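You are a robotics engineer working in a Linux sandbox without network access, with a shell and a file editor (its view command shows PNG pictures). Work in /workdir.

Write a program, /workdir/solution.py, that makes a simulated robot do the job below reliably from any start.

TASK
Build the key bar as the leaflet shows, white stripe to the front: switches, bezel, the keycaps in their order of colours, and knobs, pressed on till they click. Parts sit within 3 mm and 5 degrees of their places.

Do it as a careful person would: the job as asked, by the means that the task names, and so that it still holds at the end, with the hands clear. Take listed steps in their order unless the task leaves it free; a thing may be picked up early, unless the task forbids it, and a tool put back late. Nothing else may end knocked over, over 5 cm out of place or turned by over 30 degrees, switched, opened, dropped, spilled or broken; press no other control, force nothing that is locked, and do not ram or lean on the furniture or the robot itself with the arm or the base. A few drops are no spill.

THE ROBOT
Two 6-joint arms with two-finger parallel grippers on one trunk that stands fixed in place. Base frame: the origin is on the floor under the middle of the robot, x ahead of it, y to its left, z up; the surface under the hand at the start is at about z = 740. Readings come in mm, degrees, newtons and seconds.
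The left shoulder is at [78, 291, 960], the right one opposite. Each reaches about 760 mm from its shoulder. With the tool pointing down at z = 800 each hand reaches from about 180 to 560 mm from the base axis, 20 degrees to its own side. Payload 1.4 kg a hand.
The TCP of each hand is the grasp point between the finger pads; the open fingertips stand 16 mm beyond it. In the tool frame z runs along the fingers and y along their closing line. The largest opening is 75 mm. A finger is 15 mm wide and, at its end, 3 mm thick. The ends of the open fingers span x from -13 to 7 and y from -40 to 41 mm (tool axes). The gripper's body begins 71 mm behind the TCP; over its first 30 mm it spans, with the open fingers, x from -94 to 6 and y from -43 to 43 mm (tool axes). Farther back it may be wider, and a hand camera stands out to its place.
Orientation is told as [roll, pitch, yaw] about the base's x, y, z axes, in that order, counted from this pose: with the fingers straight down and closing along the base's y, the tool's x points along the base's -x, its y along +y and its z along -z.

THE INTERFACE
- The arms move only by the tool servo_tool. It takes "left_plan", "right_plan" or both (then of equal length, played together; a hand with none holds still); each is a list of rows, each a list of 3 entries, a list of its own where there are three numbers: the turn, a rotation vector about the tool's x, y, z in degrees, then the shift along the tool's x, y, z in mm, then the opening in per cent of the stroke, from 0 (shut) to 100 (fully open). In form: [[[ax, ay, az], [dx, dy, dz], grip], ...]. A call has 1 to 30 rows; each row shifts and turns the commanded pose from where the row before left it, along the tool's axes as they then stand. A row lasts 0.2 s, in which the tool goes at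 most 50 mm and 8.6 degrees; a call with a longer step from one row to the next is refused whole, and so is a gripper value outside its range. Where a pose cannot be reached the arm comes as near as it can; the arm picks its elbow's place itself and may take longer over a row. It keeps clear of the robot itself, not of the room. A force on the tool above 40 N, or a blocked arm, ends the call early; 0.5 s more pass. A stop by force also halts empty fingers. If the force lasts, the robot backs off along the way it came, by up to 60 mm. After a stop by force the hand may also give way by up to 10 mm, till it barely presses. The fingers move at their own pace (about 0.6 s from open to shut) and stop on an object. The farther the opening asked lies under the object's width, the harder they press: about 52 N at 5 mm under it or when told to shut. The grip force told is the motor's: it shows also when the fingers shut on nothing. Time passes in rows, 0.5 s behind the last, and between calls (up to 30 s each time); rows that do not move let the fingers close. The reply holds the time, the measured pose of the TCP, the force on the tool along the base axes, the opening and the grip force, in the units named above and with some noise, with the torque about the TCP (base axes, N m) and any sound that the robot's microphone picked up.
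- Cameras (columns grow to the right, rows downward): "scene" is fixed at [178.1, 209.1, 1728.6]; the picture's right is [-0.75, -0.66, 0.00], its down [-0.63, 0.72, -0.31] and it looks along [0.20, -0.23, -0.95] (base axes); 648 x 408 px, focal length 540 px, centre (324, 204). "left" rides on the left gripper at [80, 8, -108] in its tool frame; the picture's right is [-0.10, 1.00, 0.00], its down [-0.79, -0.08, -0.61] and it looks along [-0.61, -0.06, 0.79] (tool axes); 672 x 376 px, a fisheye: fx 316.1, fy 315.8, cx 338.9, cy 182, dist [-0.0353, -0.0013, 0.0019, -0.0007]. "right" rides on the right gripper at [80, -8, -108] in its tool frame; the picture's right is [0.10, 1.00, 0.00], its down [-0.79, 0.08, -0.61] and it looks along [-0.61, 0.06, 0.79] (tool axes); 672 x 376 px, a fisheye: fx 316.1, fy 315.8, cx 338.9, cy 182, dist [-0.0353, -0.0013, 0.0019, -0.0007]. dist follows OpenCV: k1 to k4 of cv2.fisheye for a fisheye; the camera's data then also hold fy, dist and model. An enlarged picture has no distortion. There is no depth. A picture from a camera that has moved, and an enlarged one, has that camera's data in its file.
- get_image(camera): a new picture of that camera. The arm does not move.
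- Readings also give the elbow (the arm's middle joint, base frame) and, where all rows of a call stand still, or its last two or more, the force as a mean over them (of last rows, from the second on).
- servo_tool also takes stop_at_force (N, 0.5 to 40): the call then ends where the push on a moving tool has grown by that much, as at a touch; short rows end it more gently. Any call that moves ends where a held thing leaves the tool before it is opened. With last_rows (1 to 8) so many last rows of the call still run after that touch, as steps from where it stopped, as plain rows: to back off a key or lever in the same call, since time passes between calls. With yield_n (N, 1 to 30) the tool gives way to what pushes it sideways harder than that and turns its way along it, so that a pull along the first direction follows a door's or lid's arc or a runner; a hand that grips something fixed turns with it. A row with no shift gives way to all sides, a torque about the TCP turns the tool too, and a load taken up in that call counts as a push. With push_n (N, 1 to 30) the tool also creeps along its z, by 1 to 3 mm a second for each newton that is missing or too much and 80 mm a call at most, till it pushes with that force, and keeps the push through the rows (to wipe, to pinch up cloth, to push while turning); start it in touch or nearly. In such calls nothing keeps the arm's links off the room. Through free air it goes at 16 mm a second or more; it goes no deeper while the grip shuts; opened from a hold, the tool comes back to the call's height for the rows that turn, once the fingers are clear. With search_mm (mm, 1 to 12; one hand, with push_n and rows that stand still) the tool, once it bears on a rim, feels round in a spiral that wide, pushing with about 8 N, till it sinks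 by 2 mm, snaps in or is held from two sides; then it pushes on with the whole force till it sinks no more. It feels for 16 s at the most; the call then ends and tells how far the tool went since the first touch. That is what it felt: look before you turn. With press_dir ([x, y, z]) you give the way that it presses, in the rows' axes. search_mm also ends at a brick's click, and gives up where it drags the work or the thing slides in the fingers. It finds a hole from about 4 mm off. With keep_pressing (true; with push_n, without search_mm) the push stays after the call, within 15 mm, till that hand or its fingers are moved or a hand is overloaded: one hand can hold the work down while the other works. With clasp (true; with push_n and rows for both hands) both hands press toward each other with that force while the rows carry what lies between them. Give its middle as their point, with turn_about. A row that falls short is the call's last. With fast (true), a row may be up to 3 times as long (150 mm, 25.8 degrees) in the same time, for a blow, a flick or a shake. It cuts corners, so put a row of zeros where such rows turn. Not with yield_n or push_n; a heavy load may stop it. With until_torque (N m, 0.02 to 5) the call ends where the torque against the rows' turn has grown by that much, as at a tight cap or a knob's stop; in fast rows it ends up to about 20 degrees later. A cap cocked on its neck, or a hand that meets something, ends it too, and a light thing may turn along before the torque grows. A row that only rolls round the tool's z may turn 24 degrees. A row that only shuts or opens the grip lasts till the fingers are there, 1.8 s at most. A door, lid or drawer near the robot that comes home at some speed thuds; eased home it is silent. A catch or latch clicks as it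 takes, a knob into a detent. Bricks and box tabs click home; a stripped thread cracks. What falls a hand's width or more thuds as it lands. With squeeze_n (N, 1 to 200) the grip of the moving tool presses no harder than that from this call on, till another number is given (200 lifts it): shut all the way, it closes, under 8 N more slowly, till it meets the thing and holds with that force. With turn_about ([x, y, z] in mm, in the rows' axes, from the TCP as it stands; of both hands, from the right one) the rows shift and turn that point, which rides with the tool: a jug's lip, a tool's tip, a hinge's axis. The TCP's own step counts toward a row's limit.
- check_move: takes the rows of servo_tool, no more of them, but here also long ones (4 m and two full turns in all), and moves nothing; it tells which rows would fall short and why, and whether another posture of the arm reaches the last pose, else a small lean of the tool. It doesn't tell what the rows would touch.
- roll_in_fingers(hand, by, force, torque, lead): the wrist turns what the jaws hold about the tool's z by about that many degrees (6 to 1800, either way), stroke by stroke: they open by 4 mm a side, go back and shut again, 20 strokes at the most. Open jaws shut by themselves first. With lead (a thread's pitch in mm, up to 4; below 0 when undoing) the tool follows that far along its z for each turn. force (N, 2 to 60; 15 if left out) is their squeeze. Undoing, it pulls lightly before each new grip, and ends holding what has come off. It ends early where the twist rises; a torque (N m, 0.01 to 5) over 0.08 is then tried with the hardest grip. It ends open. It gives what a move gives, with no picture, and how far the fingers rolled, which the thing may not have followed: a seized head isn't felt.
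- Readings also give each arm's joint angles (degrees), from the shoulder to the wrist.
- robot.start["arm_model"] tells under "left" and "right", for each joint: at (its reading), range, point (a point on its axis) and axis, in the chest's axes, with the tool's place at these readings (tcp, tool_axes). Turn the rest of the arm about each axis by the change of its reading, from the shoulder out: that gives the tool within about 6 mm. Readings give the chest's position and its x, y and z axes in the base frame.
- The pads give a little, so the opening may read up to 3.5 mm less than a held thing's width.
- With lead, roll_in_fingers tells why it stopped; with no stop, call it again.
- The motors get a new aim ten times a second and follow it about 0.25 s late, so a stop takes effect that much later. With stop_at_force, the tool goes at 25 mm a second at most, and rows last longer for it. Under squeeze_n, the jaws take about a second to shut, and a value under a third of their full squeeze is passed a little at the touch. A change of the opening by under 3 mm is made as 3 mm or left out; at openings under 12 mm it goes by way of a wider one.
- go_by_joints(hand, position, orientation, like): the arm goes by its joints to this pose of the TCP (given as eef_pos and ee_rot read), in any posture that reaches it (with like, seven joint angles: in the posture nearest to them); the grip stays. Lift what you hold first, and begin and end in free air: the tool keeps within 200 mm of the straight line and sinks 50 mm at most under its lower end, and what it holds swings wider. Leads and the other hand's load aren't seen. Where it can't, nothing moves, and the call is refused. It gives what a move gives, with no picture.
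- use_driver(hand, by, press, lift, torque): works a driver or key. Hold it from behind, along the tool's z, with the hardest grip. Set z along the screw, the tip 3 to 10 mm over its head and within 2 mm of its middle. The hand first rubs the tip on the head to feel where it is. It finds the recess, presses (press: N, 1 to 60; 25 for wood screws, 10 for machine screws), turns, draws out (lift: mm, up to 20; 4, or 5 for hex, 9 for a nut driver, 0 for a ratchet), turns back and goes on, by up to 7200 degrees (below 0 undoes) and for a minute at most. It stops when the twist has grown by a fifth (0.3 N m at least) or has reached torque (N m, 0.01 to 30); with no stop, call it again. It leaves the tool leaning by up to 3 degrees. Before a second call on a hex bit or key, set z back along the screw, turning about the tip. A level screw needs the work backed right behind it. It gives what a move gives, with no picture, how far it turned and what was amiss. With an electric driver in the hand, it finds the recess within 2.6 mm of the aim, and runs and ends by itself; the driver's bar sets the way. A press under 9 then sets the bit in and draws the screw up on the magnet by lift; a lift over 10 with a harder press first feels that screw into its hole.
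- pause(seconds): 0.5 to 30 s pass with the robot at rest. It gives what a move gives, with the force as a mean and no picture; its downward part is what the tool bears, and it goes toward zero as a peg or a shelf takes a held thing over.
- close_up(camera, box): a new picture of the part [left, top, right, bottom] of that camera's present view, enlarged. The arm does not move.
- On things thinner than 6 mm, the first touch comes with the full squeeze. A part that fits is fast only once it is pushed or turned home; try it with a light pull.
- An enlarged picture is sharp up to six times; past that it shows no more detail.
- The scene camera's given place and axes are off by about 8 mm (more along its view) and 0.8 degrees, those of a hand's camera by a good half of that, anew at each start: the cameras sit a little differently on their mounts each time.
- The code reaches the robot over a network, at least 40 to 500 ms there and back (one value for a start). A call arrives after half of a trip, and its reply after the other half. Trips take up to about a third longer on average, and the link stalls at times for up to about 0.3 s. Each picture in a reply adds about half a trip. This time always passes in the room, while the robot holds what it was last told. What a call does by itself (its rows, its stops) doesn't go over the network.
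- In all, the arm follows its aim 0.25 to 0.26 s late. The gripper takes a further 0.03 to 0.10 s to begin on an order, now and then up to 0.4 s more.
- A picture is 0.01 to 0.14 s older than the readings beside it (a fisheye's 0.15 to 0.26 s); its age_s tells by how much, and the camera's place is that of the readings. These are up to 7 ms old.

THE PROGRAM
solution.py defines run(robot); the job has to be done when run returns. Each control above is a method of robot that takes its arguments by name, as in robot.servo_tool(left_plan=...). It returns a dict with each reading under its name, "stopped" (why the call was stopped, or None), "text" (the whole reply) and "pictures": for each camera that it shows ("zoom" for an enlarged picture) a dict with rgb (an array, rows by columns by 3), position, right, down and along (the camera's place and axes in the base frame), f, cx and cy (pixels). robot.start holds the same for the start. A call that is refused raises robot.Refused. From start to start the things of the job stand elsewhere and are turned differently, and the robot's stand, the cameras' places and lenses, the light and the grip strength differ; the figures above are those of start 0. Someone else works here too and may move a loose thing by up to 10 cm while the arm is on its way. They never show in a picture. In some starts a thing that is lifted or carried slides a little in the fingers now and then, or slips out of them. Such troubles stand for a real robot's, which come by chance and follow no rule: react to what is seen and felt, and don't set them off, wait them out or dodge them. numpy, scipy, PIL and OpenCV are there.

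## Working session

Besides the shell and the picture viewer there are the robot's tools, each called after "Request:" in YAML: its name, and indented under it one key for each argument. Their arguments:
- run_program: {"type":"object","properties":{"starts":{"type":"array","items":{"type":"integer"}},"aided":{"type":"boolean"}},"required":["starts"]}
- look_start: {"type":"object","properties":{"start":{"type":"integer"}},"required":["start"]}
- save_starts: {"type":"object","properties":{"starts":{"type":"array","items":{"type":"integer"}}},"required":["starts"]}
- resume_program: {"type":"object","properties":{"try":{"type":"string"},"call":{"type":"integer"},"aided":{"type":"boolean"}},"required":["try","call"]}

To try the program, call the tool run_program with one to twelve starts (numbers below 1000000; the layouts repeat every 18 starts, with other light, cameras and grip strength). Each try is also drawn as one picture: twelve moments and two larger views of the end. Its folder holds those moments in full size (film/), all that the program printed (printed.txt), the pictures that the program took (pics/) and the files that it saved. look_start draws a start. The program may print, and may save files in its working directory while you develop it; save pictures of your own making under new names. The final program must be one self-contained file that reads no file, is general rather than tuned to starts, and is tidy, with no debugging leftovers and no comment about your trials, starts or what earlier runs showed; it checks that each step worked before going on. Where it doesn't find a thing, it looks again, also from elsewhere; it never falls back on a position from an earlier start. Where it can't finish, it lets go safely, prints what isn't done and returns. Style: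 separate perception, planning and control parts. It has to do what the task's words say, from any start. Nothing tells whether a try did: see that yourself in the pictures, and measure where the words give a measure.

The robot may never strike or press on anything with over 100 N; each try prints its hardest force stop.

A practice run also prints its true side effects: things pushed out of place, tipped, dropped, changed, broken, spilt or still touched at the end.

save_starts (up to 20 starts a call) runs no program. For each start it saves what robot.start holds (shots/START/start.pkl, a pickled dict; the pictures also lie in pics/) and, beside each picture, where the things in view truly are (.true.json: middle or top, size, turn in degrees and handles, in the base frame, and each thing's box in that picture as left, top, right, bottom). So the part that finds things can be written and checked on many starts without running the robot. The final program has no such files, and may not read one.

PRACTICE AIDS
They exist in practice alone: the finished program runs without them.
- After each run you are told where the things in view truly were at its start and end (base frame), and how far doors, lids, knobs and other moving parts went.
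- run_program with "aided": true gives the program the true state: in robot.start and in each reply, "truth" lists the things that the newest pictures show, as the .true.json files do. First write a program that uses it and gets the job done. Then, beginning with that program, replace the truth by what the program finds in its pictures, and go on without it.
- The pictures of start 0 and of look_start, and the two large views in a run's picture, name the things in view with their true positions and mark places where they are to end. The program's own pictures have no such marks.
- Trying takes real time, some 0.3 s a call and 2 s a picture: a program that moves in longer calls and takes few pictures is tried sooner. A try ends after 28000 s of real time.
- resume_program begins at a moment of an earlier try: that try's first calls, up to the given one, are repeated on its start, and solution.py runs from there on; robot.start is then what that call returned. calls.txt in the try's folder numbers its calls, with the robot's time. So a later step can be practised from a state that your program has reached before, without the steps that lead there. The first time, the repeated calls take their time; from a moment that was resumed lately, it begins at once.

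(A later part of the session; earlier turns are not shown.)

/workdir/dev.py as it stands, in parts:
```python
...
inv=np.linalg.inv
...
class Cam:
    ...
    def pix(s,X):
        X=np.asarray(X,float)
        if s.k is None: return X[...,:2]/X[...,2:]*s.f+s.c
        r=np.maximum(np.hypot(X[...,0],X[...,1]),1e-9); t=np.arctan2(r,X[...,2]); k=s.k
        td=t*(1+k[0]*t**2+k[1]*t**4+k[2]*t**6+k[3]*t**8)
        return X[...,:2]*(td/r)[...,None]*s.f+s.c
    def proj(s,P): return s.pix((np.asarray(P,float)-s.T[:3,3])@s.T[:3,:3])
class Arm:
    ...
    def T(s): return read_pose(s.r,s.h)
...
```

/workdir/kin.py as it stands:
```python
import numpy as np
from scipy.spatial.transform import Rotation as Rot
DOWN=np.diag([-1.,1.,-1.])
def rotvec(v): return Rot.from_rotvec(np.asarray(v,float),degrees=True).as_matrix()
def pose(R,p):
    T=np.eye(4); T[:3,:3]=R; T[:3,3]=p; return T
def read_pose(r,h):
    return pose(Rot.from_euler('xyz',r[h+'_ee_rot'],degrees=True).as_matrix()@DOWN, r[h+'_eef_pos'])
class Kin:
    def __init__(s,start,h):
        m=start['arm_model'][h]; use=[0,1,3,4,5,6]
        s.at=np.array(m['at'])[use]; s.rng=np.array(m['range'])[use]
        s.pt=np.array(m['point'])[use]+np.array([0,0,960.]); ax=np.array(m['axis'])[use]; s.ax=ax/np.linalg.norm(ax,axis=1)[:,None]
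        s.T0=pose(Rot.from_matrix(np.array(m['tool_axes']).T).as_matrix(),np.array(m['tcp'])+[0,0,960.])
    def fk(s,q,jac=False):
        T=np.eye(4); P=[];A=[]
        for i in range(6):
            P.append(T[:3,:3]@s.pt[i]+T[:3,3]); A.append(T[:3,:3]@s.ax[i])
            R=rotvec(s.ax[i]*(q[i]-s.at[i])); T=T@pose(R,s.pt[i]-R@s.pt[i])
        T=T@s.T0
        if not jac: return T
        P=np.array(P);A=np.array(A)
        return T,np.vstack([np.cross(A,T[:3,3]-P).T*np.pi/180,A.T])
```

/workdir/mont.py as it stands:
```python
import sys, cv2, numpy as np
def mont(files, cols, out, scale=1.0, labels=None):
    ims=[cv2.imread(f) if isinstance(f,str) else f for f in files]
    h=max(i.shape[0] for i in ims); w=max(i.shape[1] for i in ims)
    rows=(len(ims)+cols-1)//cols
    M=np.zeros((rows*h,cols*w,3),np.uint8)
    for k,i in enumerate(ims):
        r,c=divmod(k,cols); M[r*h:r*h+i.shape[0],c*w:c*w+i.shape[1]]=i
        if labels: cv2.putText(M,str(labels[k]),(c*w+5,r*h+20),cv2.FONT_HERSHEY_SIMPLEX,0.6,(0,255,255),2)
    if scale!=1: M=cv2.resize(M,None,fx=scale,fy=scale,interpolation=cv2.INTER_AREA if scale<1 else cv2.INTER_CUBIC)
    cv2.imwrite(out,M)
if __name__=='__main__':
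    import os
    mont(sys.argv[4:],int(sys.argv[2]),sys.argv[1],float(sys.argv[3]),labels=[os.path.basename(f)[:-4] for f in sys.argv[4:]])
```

View /workdir/view/a.png

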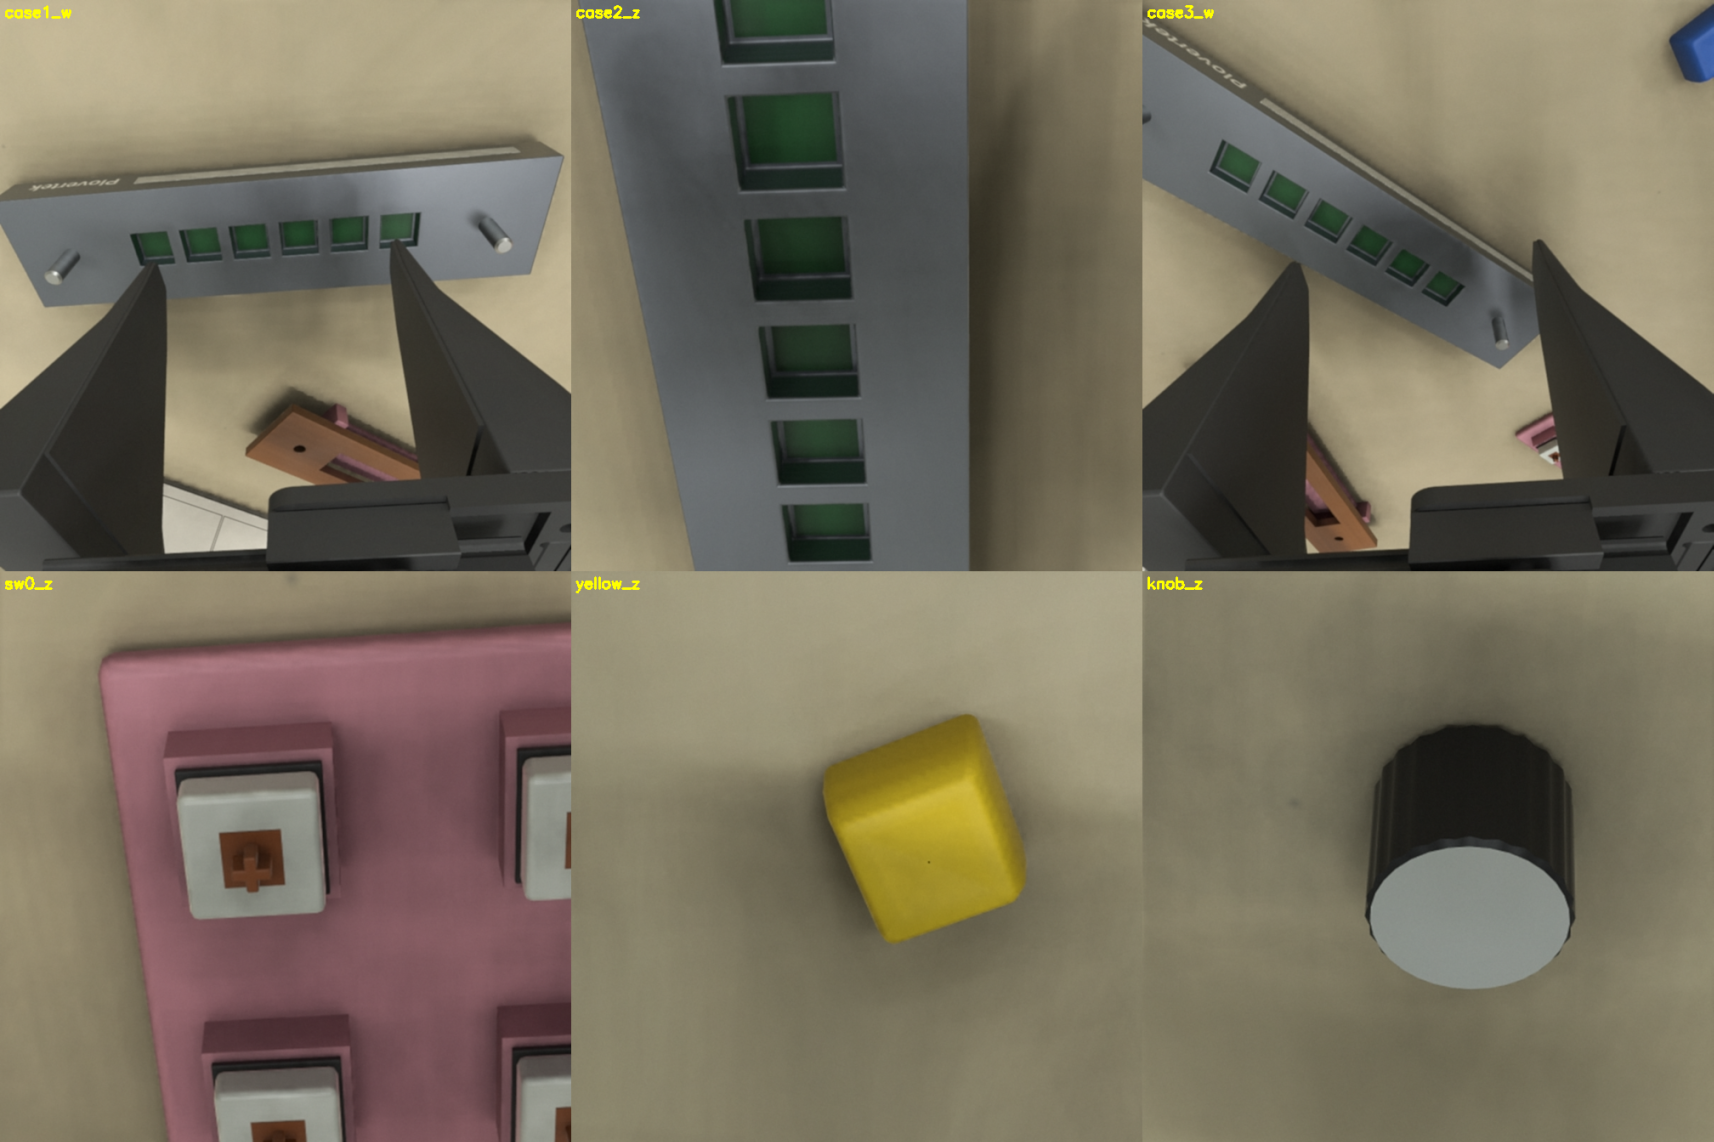

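View /workdir/view/b.png

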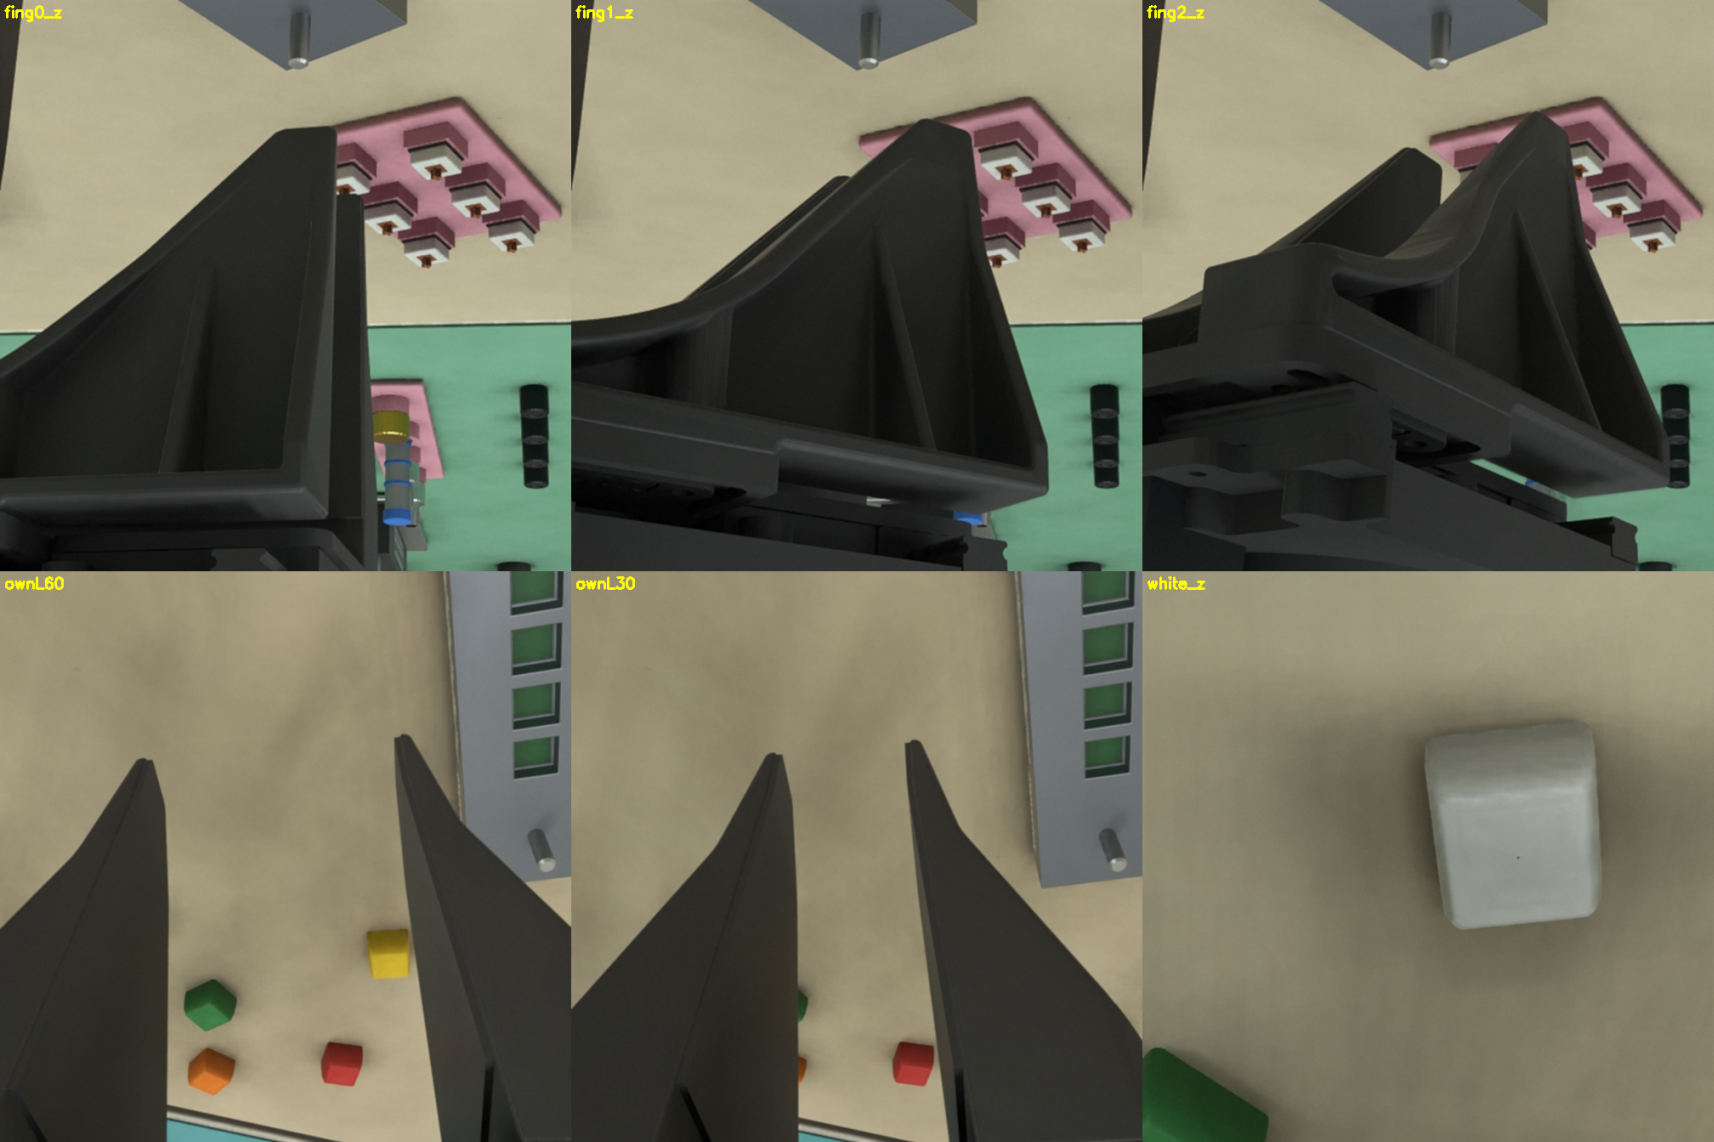

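```bash
cd /workdir; cat > fit0.py <<'E'
from dev import *
from scipy.optimize import least_squares
from scipy.spatial import ConvexHull
def app(T,P): return np.asarray(P)@T[:3,:3].T+T[:3,3]
def rect(cx,cy,w,d,z): return np.array([[cx-w/2,cy-d/2,z],[cx+w/2,cy-d/2,z],[cx+w/2,cy+d/2,z],[cx-w/2,cy+d/2,z]])
def ring(cx,cy,r,z,n=24):
    a=np.arange(n)*2*np.pi/n; return np.c_[cx+r*np.cos(a),cy+r*np.sin(a),np.full(n,z)]
def rsq(w,r,z,n=5):
    out=[]
    for k,(sx,sy) in enumerate([(1,1),(-1,1),(-1,-1),(1,-1)]):
        a=k*np.pi/2+np.linspace(0,np.pi/2,n); out.append(np.c_[sx*(w/2-r)+r*np.cos(a),sy*(w/2-r)+r*np.sin(a),np.full(n,z)])
    return np.vstack(out)
def loop(P): return P,np.roll(P,-1,0)
def sil(V,X):
    C=app(X,V); idx=cv2.convexHull((C[:,:2]/C[:,2:]*1000).astype(np.float32),returnPoints=False)[:,0]
    return loop(V[idx])
def cat(parts):
    return np.vstack([p[0] for p in parts]),np.vstack([p[1] for p in parts])
def lab(rgb): return cv2.cvtColor(rgb.astype(np.float32)/255,cv2.COLOR_RGB2Lab)
def samples(cam,X,A,B,sp=4):
    a,b=cam.pix(app(X,A)),cam.pix(app(X,B)); L=np.linalg.norm(b-a,axis=1)
    cum=np.r_[0,np.cumsum(np.minimum(L,1500))]; s=np.arange(sp/2,cum[-1],sp); i=np.searchsorted(cum,s)-1; t=(s-cum[i])/(cum[i+1]-cum[i])
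    P=A[i]+t[:,None]*(B[i]-A[i]); u=cam.pix(app(X,P)); d=cam.pix(app(X,P+1e-3*(B[i]-A[i])))-u; d/=np.linalg.norm(d,axis=1)[:,None]
    h,w=cam.rgb.shape[:2]; ok=(u[:,0]>4)&(u[:,1]>4)&(u[:,0]<w-5)&(u[:,1]<h-5)
    return P[ok],u[ok],np.c_[d[:,1],-d[:,0]][ok],i[ok]
def find(img,u,n,R):
    s=np.arange(-R-1,R+1.01,0.5); t=np.c_[-n[:,1],n[:,0]]; prof=0
    for k in (-1.5,0,1.5):
        g=(u[:,None]+s[None,:,None]*n[:,None]+k*t[:,None]-0.5).astype(np.float32)
        prof=prof+cv2.remap(img,g[...,0],g[...,1],cv2.INTER_LINEAR,borderMode=cv2.BORDER_REPLICATE)/3
    G=np.linalg.norm(prof[:,4:]-prof[:,:-4],axis=2); s=s[2:-2]
    k=np.clip(np.argmax(G*np.exp(-0.5*(s/R)**2),1),1,len(s)-2); r=np.arange(len(u))
    for _ in range(3): k=np.clip(k+(G[r,k+1]>G[r,k])-1*(G[r,k-1]>np.maximum(G[r,k],G[r,k+1])),1,len(s)-2)
    a,b,c=G[r,k-1],G[r,k],G[r,k+1]; off=np.clip(0.5*(a-c)/np.minimum(a-2*b+c,-1e-6),-1,1)
    return s[k]+0.5*off,b
def step(X,x): return X@pose(rotvec(x[3:]),x[:3])
def fit(cam,X,model,Rs=(20,12,8,5,3,3),prior=None,mask=None,minG=2.5):
    img=lab(cam.rgb)
    for R in Rs:
        P,u,n,_=samples(cam,X,*model(X)); d,g=find(cv2.GaussianBlur(img,(0,0),max(0.5,R/10)),u,n,R); ok=g>minG
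        if mask is not None: ok&=~mask[u[:,1].astype(int),u[:,0].astype(int)]
        P,n,v=P[ok],n[ok],(u+d[:,None]*n)[ok]
        w=np.array([1e-3]*6) if prior is None else np.array(prior)
        r=least_squares(lambda x:np.r_[((cam.pix(app(step(X,x),P))-v)*n).sum(1),x*w],np.zeros(6),loss='cauchy',f_scale=R/6)
        X=step(X,r.x)
    return X,v,np.abs(r.fun[:-6])
def draw(cam,X,model,im=None,v=None,k=1):
    im=cv2.resize(cam.rgb[...,::-1],None,fx=k,fy=k,interpolation=cv2.INTER_CUBIC) if im is None else im
    P,u,n,_=samples(cam,X,*model(X),sp=5/k)
    for p in u: cv2.circle(im,(int(p[0]*k*16-8),int(p[1]*k*16-8)),10,(0,0,255),-1,cv2.LINE_AA,4)
    return im
def dist(cam,X,A,B,v):
    a,b=cam.pix(app(X,A)),cam.pix(app(X,B)); e=b-a; L2=(e*e).sum(1)+1e-9
    w=v[:,None]-a[None]; t=np.clip((w*e).sum(2)/L2,0,1); D=np.linalg.norm(w-t[...,None]*e,axis=2); i=D.argmin(1); r=np.arange(len(v))
    return D[r,i]*np.sign(w[r,i,0]*e[i,1]-w[r,i,1]*e[i,0])
def bundle(views,mk,par,free,fs=0.5):
    n=len(free)
    def f(x):
        m=mk({**par,**dict(zip(free,x[:n]))}); out=[]
        for j,(cam,X,v) in enumerate(views):
            Y=step(X,x[n+6*j:n+6*j+6]); out.append(dist(cam,Y,*m(Y),v))
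        return np.concatenate(out)
    r=least_squares(f,np.r_[[par[k] for k in free],np.zeros(6*len(views))],loss='cauchy',f_scale=fs,max_nfev=25,diff_step=None,x_scale=1.0)
    par={**par,**dict(zip(free,np.round(r.x[:n],2).tolist()))}
    return par,[(c,step(X,r.x[n+6*j:n+6*j+6]),v) for j,(c,X,v) in enumerate(views)],np.median(np.abs(r.fun))
def load(f):
    d=pickle.load(open(f+'.pkl','rb')); c=Cam(d['p']); c.d=d; return c
def mkcase(p):
    def m(X):
        eye=inv(X)[:3,3]; top=rect(0,0,204,p['W'],0); parts=[loop(top)]
        bot=rect(0,0,204,p['W'],-p['H']); vis=np.array([eye[1]<-24,eye[0]>102,eye[1]>24,eye[0]<-102])
        parts.append((bot[vis],np.roll(bot,-1,0)[vis]))
        for i in range(6): parts.append(loop(rect((i-2.5)*p['pitch'],p['oy'],p['hole'],p['hole'],0)))
        for s in (-1,1): parts.append(sil(np.vstack([ring(s*p['sx'],p['oy'],p['sr'],0),ring(s*p['sx'],p['oy'],p['sr'],p['sh']-0.8),ring(s*p['sx'],p['oy'],p['sr']-0.8,p['sh'])]),X))
        return cat(parts)
    return m
E
cat > t1.py <<'E'
from fit0 import *
from mont import mont
par=dict(W=48,H=21,pitch=19,oy=0,hole=14,sx=80,sr=3,sh=16)
ims=[]
for i in range(4):
    c=load(f'runs/005_start4/case{i}_w'); W=pose(rotvec([0,0,-59]),[445,63,761]); X=inv(c.T)@W
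    ims.append(draw(c,X,mkcase(par)))
mont(ims,4,'view/a.png',0.7)
E
python3 t1.py
```

```text
(no output)
```

View /workdir/view/a.png

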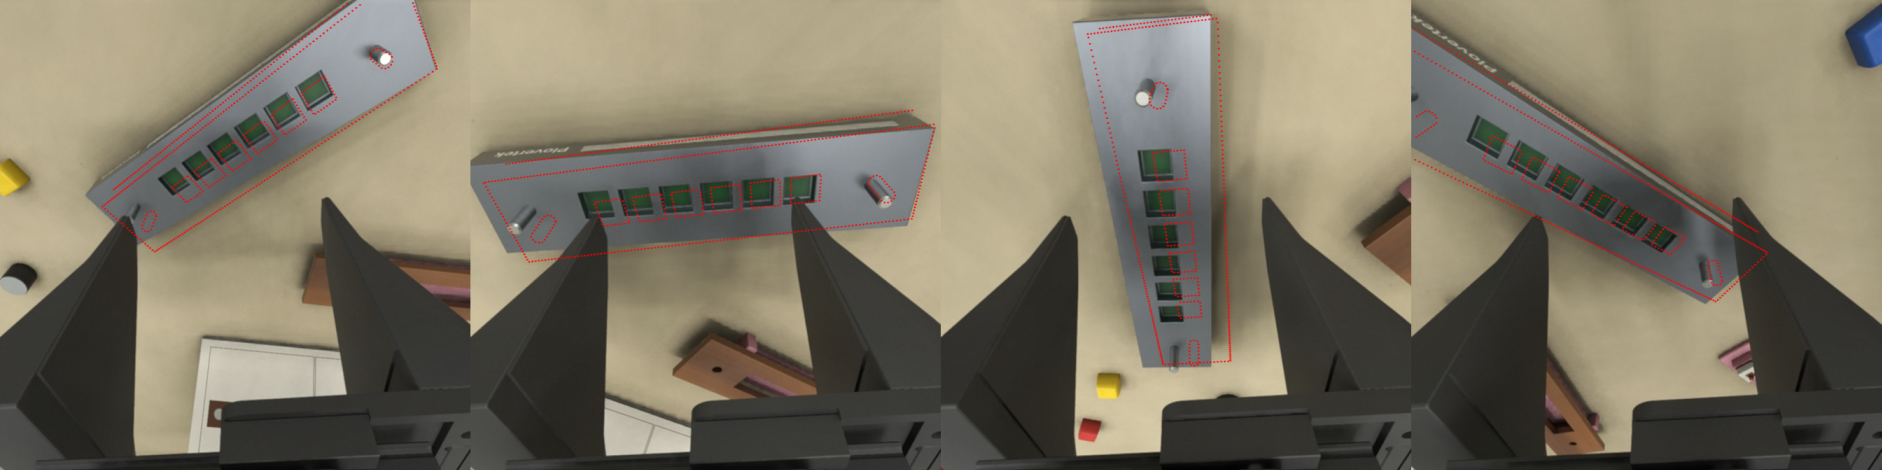

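```bash
cd /workdir; cat >> fit0.py <<'E'
def darkmask(cam,thr=68):
    g=cam.rgb.astype(int); m=((g.max(2)<thr)&(g[...,2]-g[...,0]<4)).astype(np.uint8); m=cv2.morphologyEx(m,cv2.MORPH_OPEN,np.ones((5,5),np.uint8))
    n,l=cv2.connectedComponents(m); keep=np.unique(l[-3]); m=np.isin(l,keep[keep>0]).astype(np.uint8)
    return cv2.dilate(m,np.ones((17,17),np.uint8))>0
E
cat > t1.py <<'E'
from fit0 import *
from mont import mont
par=dict(W=48,H=21,pitch=19,oy=0,hole=14,sx=80,sr=3,sh=16)
W=pose(rotvec([0,0,-59]),[445,63,761])
views=[];masks=[]
for i in range(4):
    c=load(f'runs/005_start4/case{i}_w'); X=inv(c.T)@W; m=darkmask(c); masks.append(m)
    X=inv(c.T)@pose(rotvec([0,0,-61]),[438,59,765])
    X,v,r=fit(c,X,lambda X:loop(rect(0,0,204,48,0)),(25,18,12,8),mask=m,prior=[.05]*3+[.3]*3)
    X,v,r=fit(c,X,mkcase(par),(8,5,3),mask=m); views.append((c,X,v))
for it in range(2):
    par,views,e=bundle(views,mkcase,par,list(par)); print(par,e)
    views=[(c,)+fit(c,X,mkcase(par),(3,2),mask=m)[:2] for (c,X,v),m in zip(views,masks)]
for c,X,v in views:
    Ct=W@inv(X); E=Ct@inv(c.T); print('q',c.d['q'],'rot err',rv(E[:3,:3]),'cam err',Ct[:3,3]-c.T[:3,3],'tcp err',app(E,c.d['T'][:3,3])-c.d['T'][:3,3])
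mont([draw(c,X,mkcase(par)) for c,X,v in views[1:3]],2,'view/a.png',1.2)
E
time python3 t1.py
```

```text
{'W': 48.16, 'H': 15.11, 'pitch': 19.1, 'oy': 0.01, 'hole': 14.39, 'sx': 80.34, 'sr': 2.89, 'sh': 16.18} 0.24722998469718066
{'W': 48.23, 'H': 14.06, 'pitch': 19.12, 'oy': 0.05, 'hole': 14.5, 'sx': 80.34, 'sr': 2.89, 'sh': 16.24} 0.2809145505223656
q [28.9 54.5 54.  70.3 89.4 28.6] rot err [-0.72  0.25  2.96] cam err [ 6.2   3.35 -4.28] tcp err [ 6.24  6.23 -4.51]
q [27.2 54.3 66.  61.  89.6 56.5] rot err [0.55 5.1  5.05] cam err [21.33 -4.55  0.96] tcp err [ 8.27  2.27 -4.5 ]
q [ 31.6  52.5  69.4  59.4  89.8 -27.7] rot err [-0.67  0.43  2.99] cam err [ 4.19  1.31 -6.59] tcp err [ 7.15  1.83 -6.01]
q [27.7 40.8 87.9 52.4 89.8 97.2] rot err [-1.72  6.31  4.55] cam err [21.02 13.82  3.72] tcp err [ 3.26 12.53 -1.18]
real	0m12.980s
user	0m16.991s
sys	0m0.056s
```

View /workdir/view/a.png

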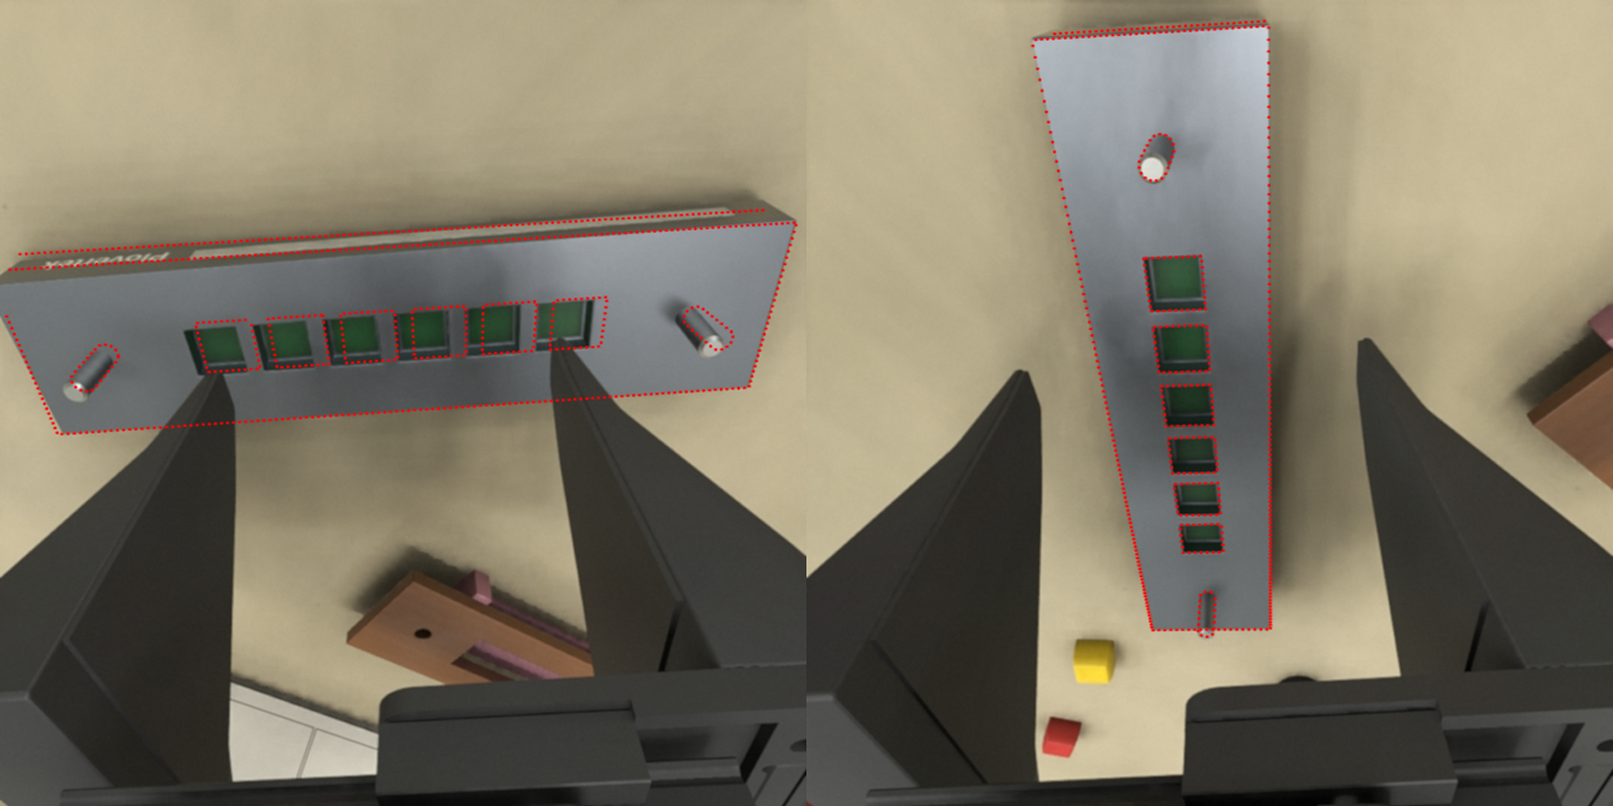

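```bash
cd /workdir
cat > t2.py <<'E'
from fit0 import *
import matplotlib
E
python3 -c "import matplotlib; print(matplotlib.__version__)"; cat > t2.py <<'E'
from fit0 import *
from mont import mont
# silhouettes back-projected on inner plane and on the front plane
S=12
im1=np.full((900,800,3),255,np.uint8); im2=im1.copy()
cols=[(0,0,255),(0,160,0),(255,0,0),(0,150,200),(200,0,200)]
tips=[]
for g,col in zip((100,60,30,15,0),cols):
    c=load(f'runs/005_start4/ownL{g}'); w=c.d['w']; M=inv(c.d['T'])@c.T
    m=(c.rgb.astype(int).max(2)<85).astype(np.uint8); m=cv2.morphologyEx(m,cv2.MORPH_OPEN,np.ones((3,3),np.uint8))
    cs,_=cv2.findContours(m,cv2.RETR_EXTERNAL,cv2.CHAIN_APPROX_NONE)
    cs=[k[:,0] for k in cs if len(k)>500]
    print(g,w,M[:3,3],c.f,c.c,[k[np.argmin(k[:,1])] for k in cs])
c=load('runs/005_start4/ownL100'); 
a=cv2.resize(c.rgb[170:370,20:220,::-1],None,fx=3.3,fy=3.3,interpolation=cv2.INTER_CUBIC); b=cv2.resize(c.rgb[140:340,472:672,::-1],None,fx=3.3,fy=3.3,interpolation=cv2.INTER_CUBIC)
f=load('runs/005_start4/fing0_z'); TL=pickle.load(open('runs/005_start4/fing0_L.pkl','rb'))
xs,zs=np.meshgrid(np.arange(660)/6-80,np.arange(660)/6-70); P=app(TL,np.stack([xs,np.full_like(xs,-15),zs],-1)); u=f.proj(P).astype(np.float32)
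o=cv2.remap(f.rgb[...,::-1],u[...,0],u[...,1],cv2.INTER_LINEAR); o=np.clip((o/255.)**0.6*255,0,255).astype(np.uint8)
for k in range(0,660,60): o[k]=(0,0,255); o[:,k]=(0,0,255)
gm=lambda a:np.clip((a/255.)**0.6*255,0,255).astype(np.uint8)
mont([gm(a),gm(b),o],3,'view/a.png',0.9)
for s in range(18):
    st=pickle.load(open(f'shots/{s}/start.pkl','rb')); out=[]
    for h in ('left','right'):
        c=Cam(st['pictures'][h]); T=read_pose(st,h)
        out+=[c.proj(app(T,[[7,-37.5,16],[7,37.5,16]])).ravel()]
    if s<3: print(s,*out)
E
python3 t2.py
```

```text
100 74.7 [  80.6     7.31 -107.6 ] [867.9 867.9] [365.7 308.9] [array([ 71, 229], dtype=int32), array([572, 182], dtype=int32), array([520,  53], dtype=int32)]
60 44.7 [  80.65    7.44 -107.6 ] [867.9 867.9] [365.7 308.9] [array([166, 220], dtype=int32), array([473, 192], dtype=int32)]
30 22.5 [  80.65    7.44 -107.6 ] [867.9 867.9] [365.7 308.9] [array([234, 214], dtype=int32), array([401, 199], dtype=int32)]
15 11.7 [  80.69    7.35 -107.6 ] [867.9 867.9] [365.7 308.9] [array([269, 211], dtype=int32), array([366, 202], dtype=int32)]
0 0.0 [  80.69    7.35 -107.5 ] [867.9 867.9] [365.7 308.9] [array([320, 206], dtype=int32)]
0 [260.2  149.85 421.54 136.42] [259.81 135.67 420.15 149.28]
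1 [255.77 149.98 416.8  136.31] [257.76 136.95 417.72 150.37]
2 [256.9  153.1  417.33 139.53] [259.45 137.52 419.3  150.91]Traceback (most recent call last):
  File "<string>", line 1, in <module>
    import matplotlib; print(matplotlib.__version__)
    ^^^^^^^^^^^^^^^^^
ModuleNotFoundError: No module named 'matplotlib'
```

View /workdir/view/a.png

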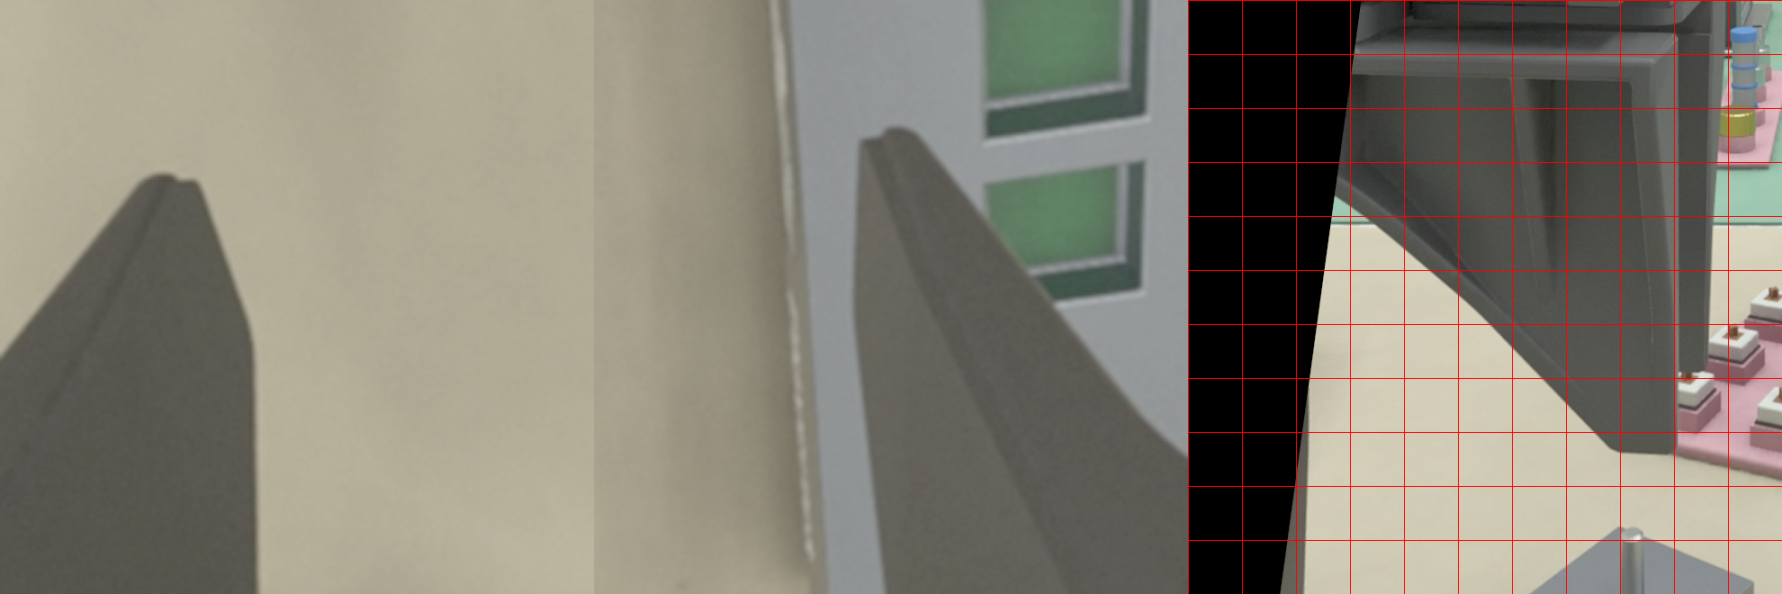

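```bash
cd /workdir; cat > t2.py <<'E'
from fit0 import *
from mont import mont
def finger(p,w):
    A=[];B=[]
    for s in (-1,1):
        P=np.array([[p['xc'],0,-20],[p['xb'],0,16],[7,0,16],[7,p['t1'],16+p['dz']],[7,p['t1']+p['t0'],15],[7,p['t2'],p['z2']],[7,p['t3'],-30]],float)
        P[:,1]=s*(P[:,1]+w/2+p['dw'])
        a,b=P[:-1],P[1:]
        if w<40: a,b=a[2:],b[2:]
        A.append(a if s>0 else b);B.append(b if s>0 else a)
    return np.vstack(A),np.vstack(B)
par=dict(xc=-38,xb=-4,t1=1.8,dz=0.2,t0=1.,t2=8,z2=-5,t3=25,dw=0)
cs=[load(f'runs/005_start4/ownL{g}') for g in (100,60,30,15,0)]
M=inv(cs[0].d['T'])@cs[0].T; X=inv(M)
V=[]
for c in cs:
    m=(c.rgb.astype(int).max(2)<85).astype(np.uint8); m=cv2.morphologyEx(m,cv2.MORPH_OPEN,np.ones((3,3),np.uint8))
    k,_=cv2.findContours(m,cv2.RETR_EXTERNAL,cv2.CHAIN_APPROX_NONE); pts=[]
    for q in k:
        q=q[:,0].astype(float)
        if len(q)<500 or q[:,1].max()<660: continue
        d=np.roll(q,-3,0)-np.roll(q,3,0); d/=np.linalg.norm(d,axis=1)[:,None]+1e-9; n=np.c_[d[:,1],-d[:,0]]
        ok=(q[:,0]>8)&(q[:,0]<664)&(q[:,1]<400); q,n=q[ok]+0.5,n[ok]
        o,g=find(lab(c.rgb),q,n,3); pts.append(q+o[:,None]*n)
    v=np.vstack(pts); V.append(v)
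free=list(par)
def f(x,first=False):
    p=dict(zip(free,x[6:])); Y=step(X,x[:6]); out=[]
    for c,v in zip(cs,V):
        A,B=finger(p,max(c.d['w'],0) ); r=dist(c,Y,A,B,v)
        out.append(r*(1 if c.d['w']>40 else 0.3))
    return np.r_[np.concatenate(out),x[3:6]*10]
x=np.r_[0,-5,0,0,0,0,list(par.values())]
for fs in (10,2,0.5):
    r=least_squares(f,x,loss='cauchy',f_scale=fs); x=r.x
par=dict(zip(free,x[6:].round(2).tolist())); print(par,x[:6],np.median(np.abs(r.fun))); Y=step(X,x[:6]); print('mount',inv(Y)[:3,3],M[:3,3])
mont([draw(c,Y,lambda X:finger(par,c.d['w']))[150:480] for c in cs[:2]+cs[3:]],2,'view/a.png',1.0)
E
python3 t2.py
```

```text
{'xc': -40.07, 'xb': -0.44, 't1': 0.72, 'dz': 8.55, 't0': 16.96, 't2': 3.77, 'z2': 3.74, 't3': 15.01, 'dw': -0.03} [ 2.06 -6.52 -7.64  0.01 -6.15 -0.32] 1.9087862584951907
mount [  67.3    14.23 -107.8 ] [  80.6     7.31 -107.6 ]
```

View /workdir/view/a.png

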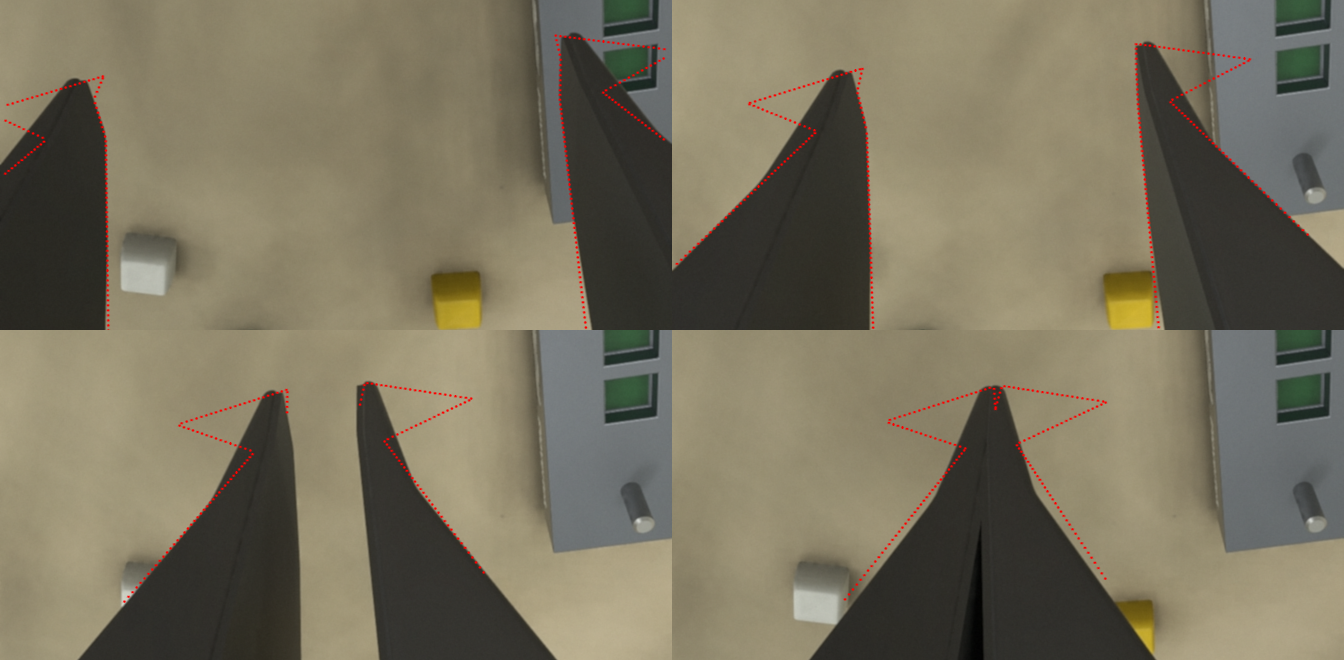

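```bash
cd /workdir; python3 - <<'E'
s=open('t2.py').read()
s=s.replace("free=list(par)","""free=list(par)
tip=np.array([[20+198/3.3/.9,170+181/3.3/.9],[472+(861-594)/3.3/.9,140+141/3.3/.9]])
r=least_squares(lambda x:np.r_[(cs[0].pix(app(step(X,x),[[7,-37.35,16],[7,37.35,16]]))-tip).ravel(),x[3:]*10],np.zeros(6)); print(r.x,r.fun); X=step(X,r.x)
""").replace("x=np.r_[0,-5,0,0,0,0,list(par.values())]","x0=np.r_[0,0,0,0,0,0,list(par.values())];x=x0.copy()").replace("x[3:6]*10]\nx0","np.tile(x[3:6],30),np.tile(x[[8,9,10]]-x0[[8,9,10]],5)]\nx0").replace("(10,2,0.5)","(3,1,0.5)").replace("if w<40: a,b=a[2:],b[2:]","").replace("(1 if c.d['w']>40 else 0.3)","(1 if c.d['w']>40 else 0.5)")
open('t2.py','w').write(s)
E
python3 t2.py
```

```text
[ 4.01 -6.52 -7.14  0.05 -0.   -0.09] [-0.11 -1.27  0.11  1.23  0.54 -0.   -0.91]
{'xc': -36.13, 'xb': -4.01, 't1': 2.38, 'dz': 0.26, 't0': 0.63, 't2': 7.65, 'z2': -11.03, 't3': 15.6, 'dw': 0.01} [ 0.38 -0.    0.13  0.1  -0.18 -0.19] 0.1949244783957129
mount [  75.82   13.94 -100.87] [  80.6     7.31 -107.6 ]
```

View /workdir/view/a.png

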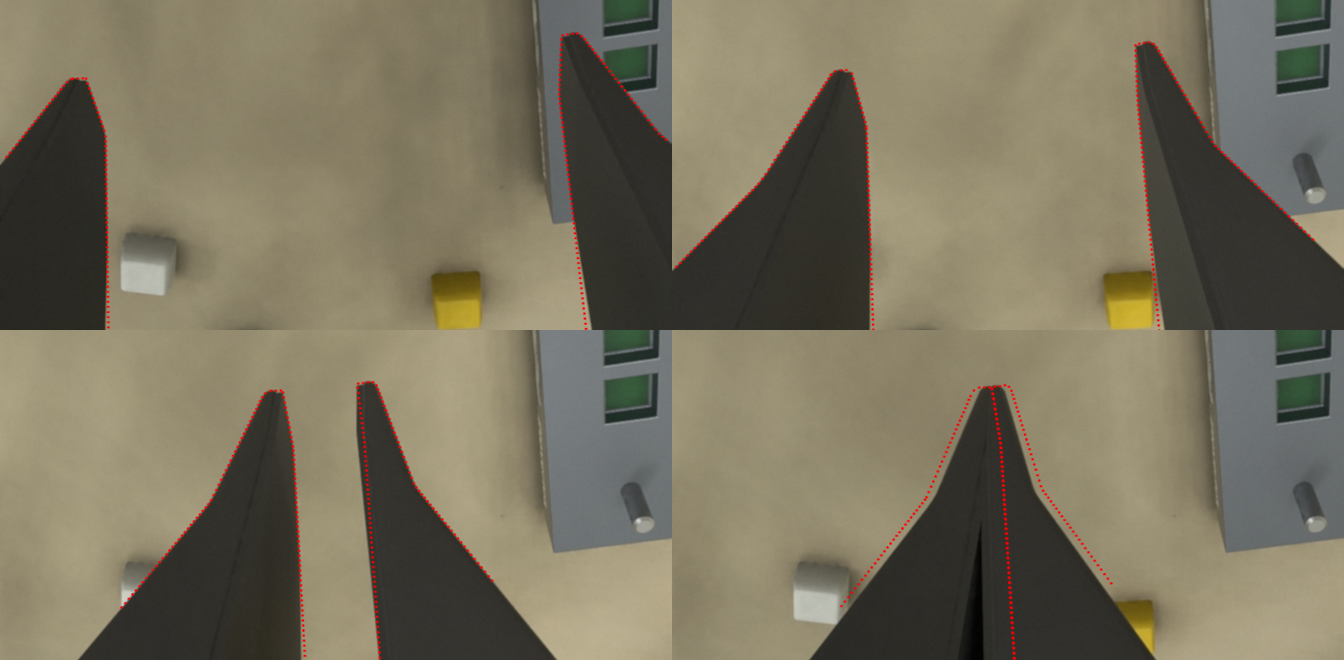

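```bash
cd /workdir
python3 - <<'E'
import json,numpy as np
a=[];b=[]
for s in range(18):
    th={}
    for c in ['scene','left','right']:
        for t in json.load(open(f'/workdir/shots/{s}/pics/000_{c}.true.json'))['things']:
            if t['name']=='key switch' and t['tilt']==0: th[tuple(t['centre'])]=t
    P=np.array(list(th))[:,:2]
    if len(P)==6:
        a+=[np.linalg.norm(P[0]-P[2])/2,np.linalg.norm(P[3]-P[5])/2]; b+=[np.linalg.norm(P[i]-P[i+3]) for i in range(3)]
print(np.mean(a),np.mean(b))
E
python3 - <<'E'
import cv2,numpy as np,sys
sys.path.insert(0,'/workdir')
from mont import mont
gm=lambda a:np.clip((a/255.)**0.7*255,0,255).astype(np.uint8)
a=cv2.imread('/workdir/runs/003_start4/pics/006_zoom.png')[200:340,320:460]
b=cv2.imread('/workdir/runs/003_start4/pics/008_zoom.png')[280:380,495:595]
c=cv2.imread('/workdir/runs/005_start4/sw1_z.png')[130:480,170:520]
mont([gm(cv2.resize(x,(600,600),interpolation=cv2.INTER_CUBIC)) for x in (a,b,c)],3,'/workdir/view/a.png')
E
```

```text
35.90696988913952 37.91690116265406
```

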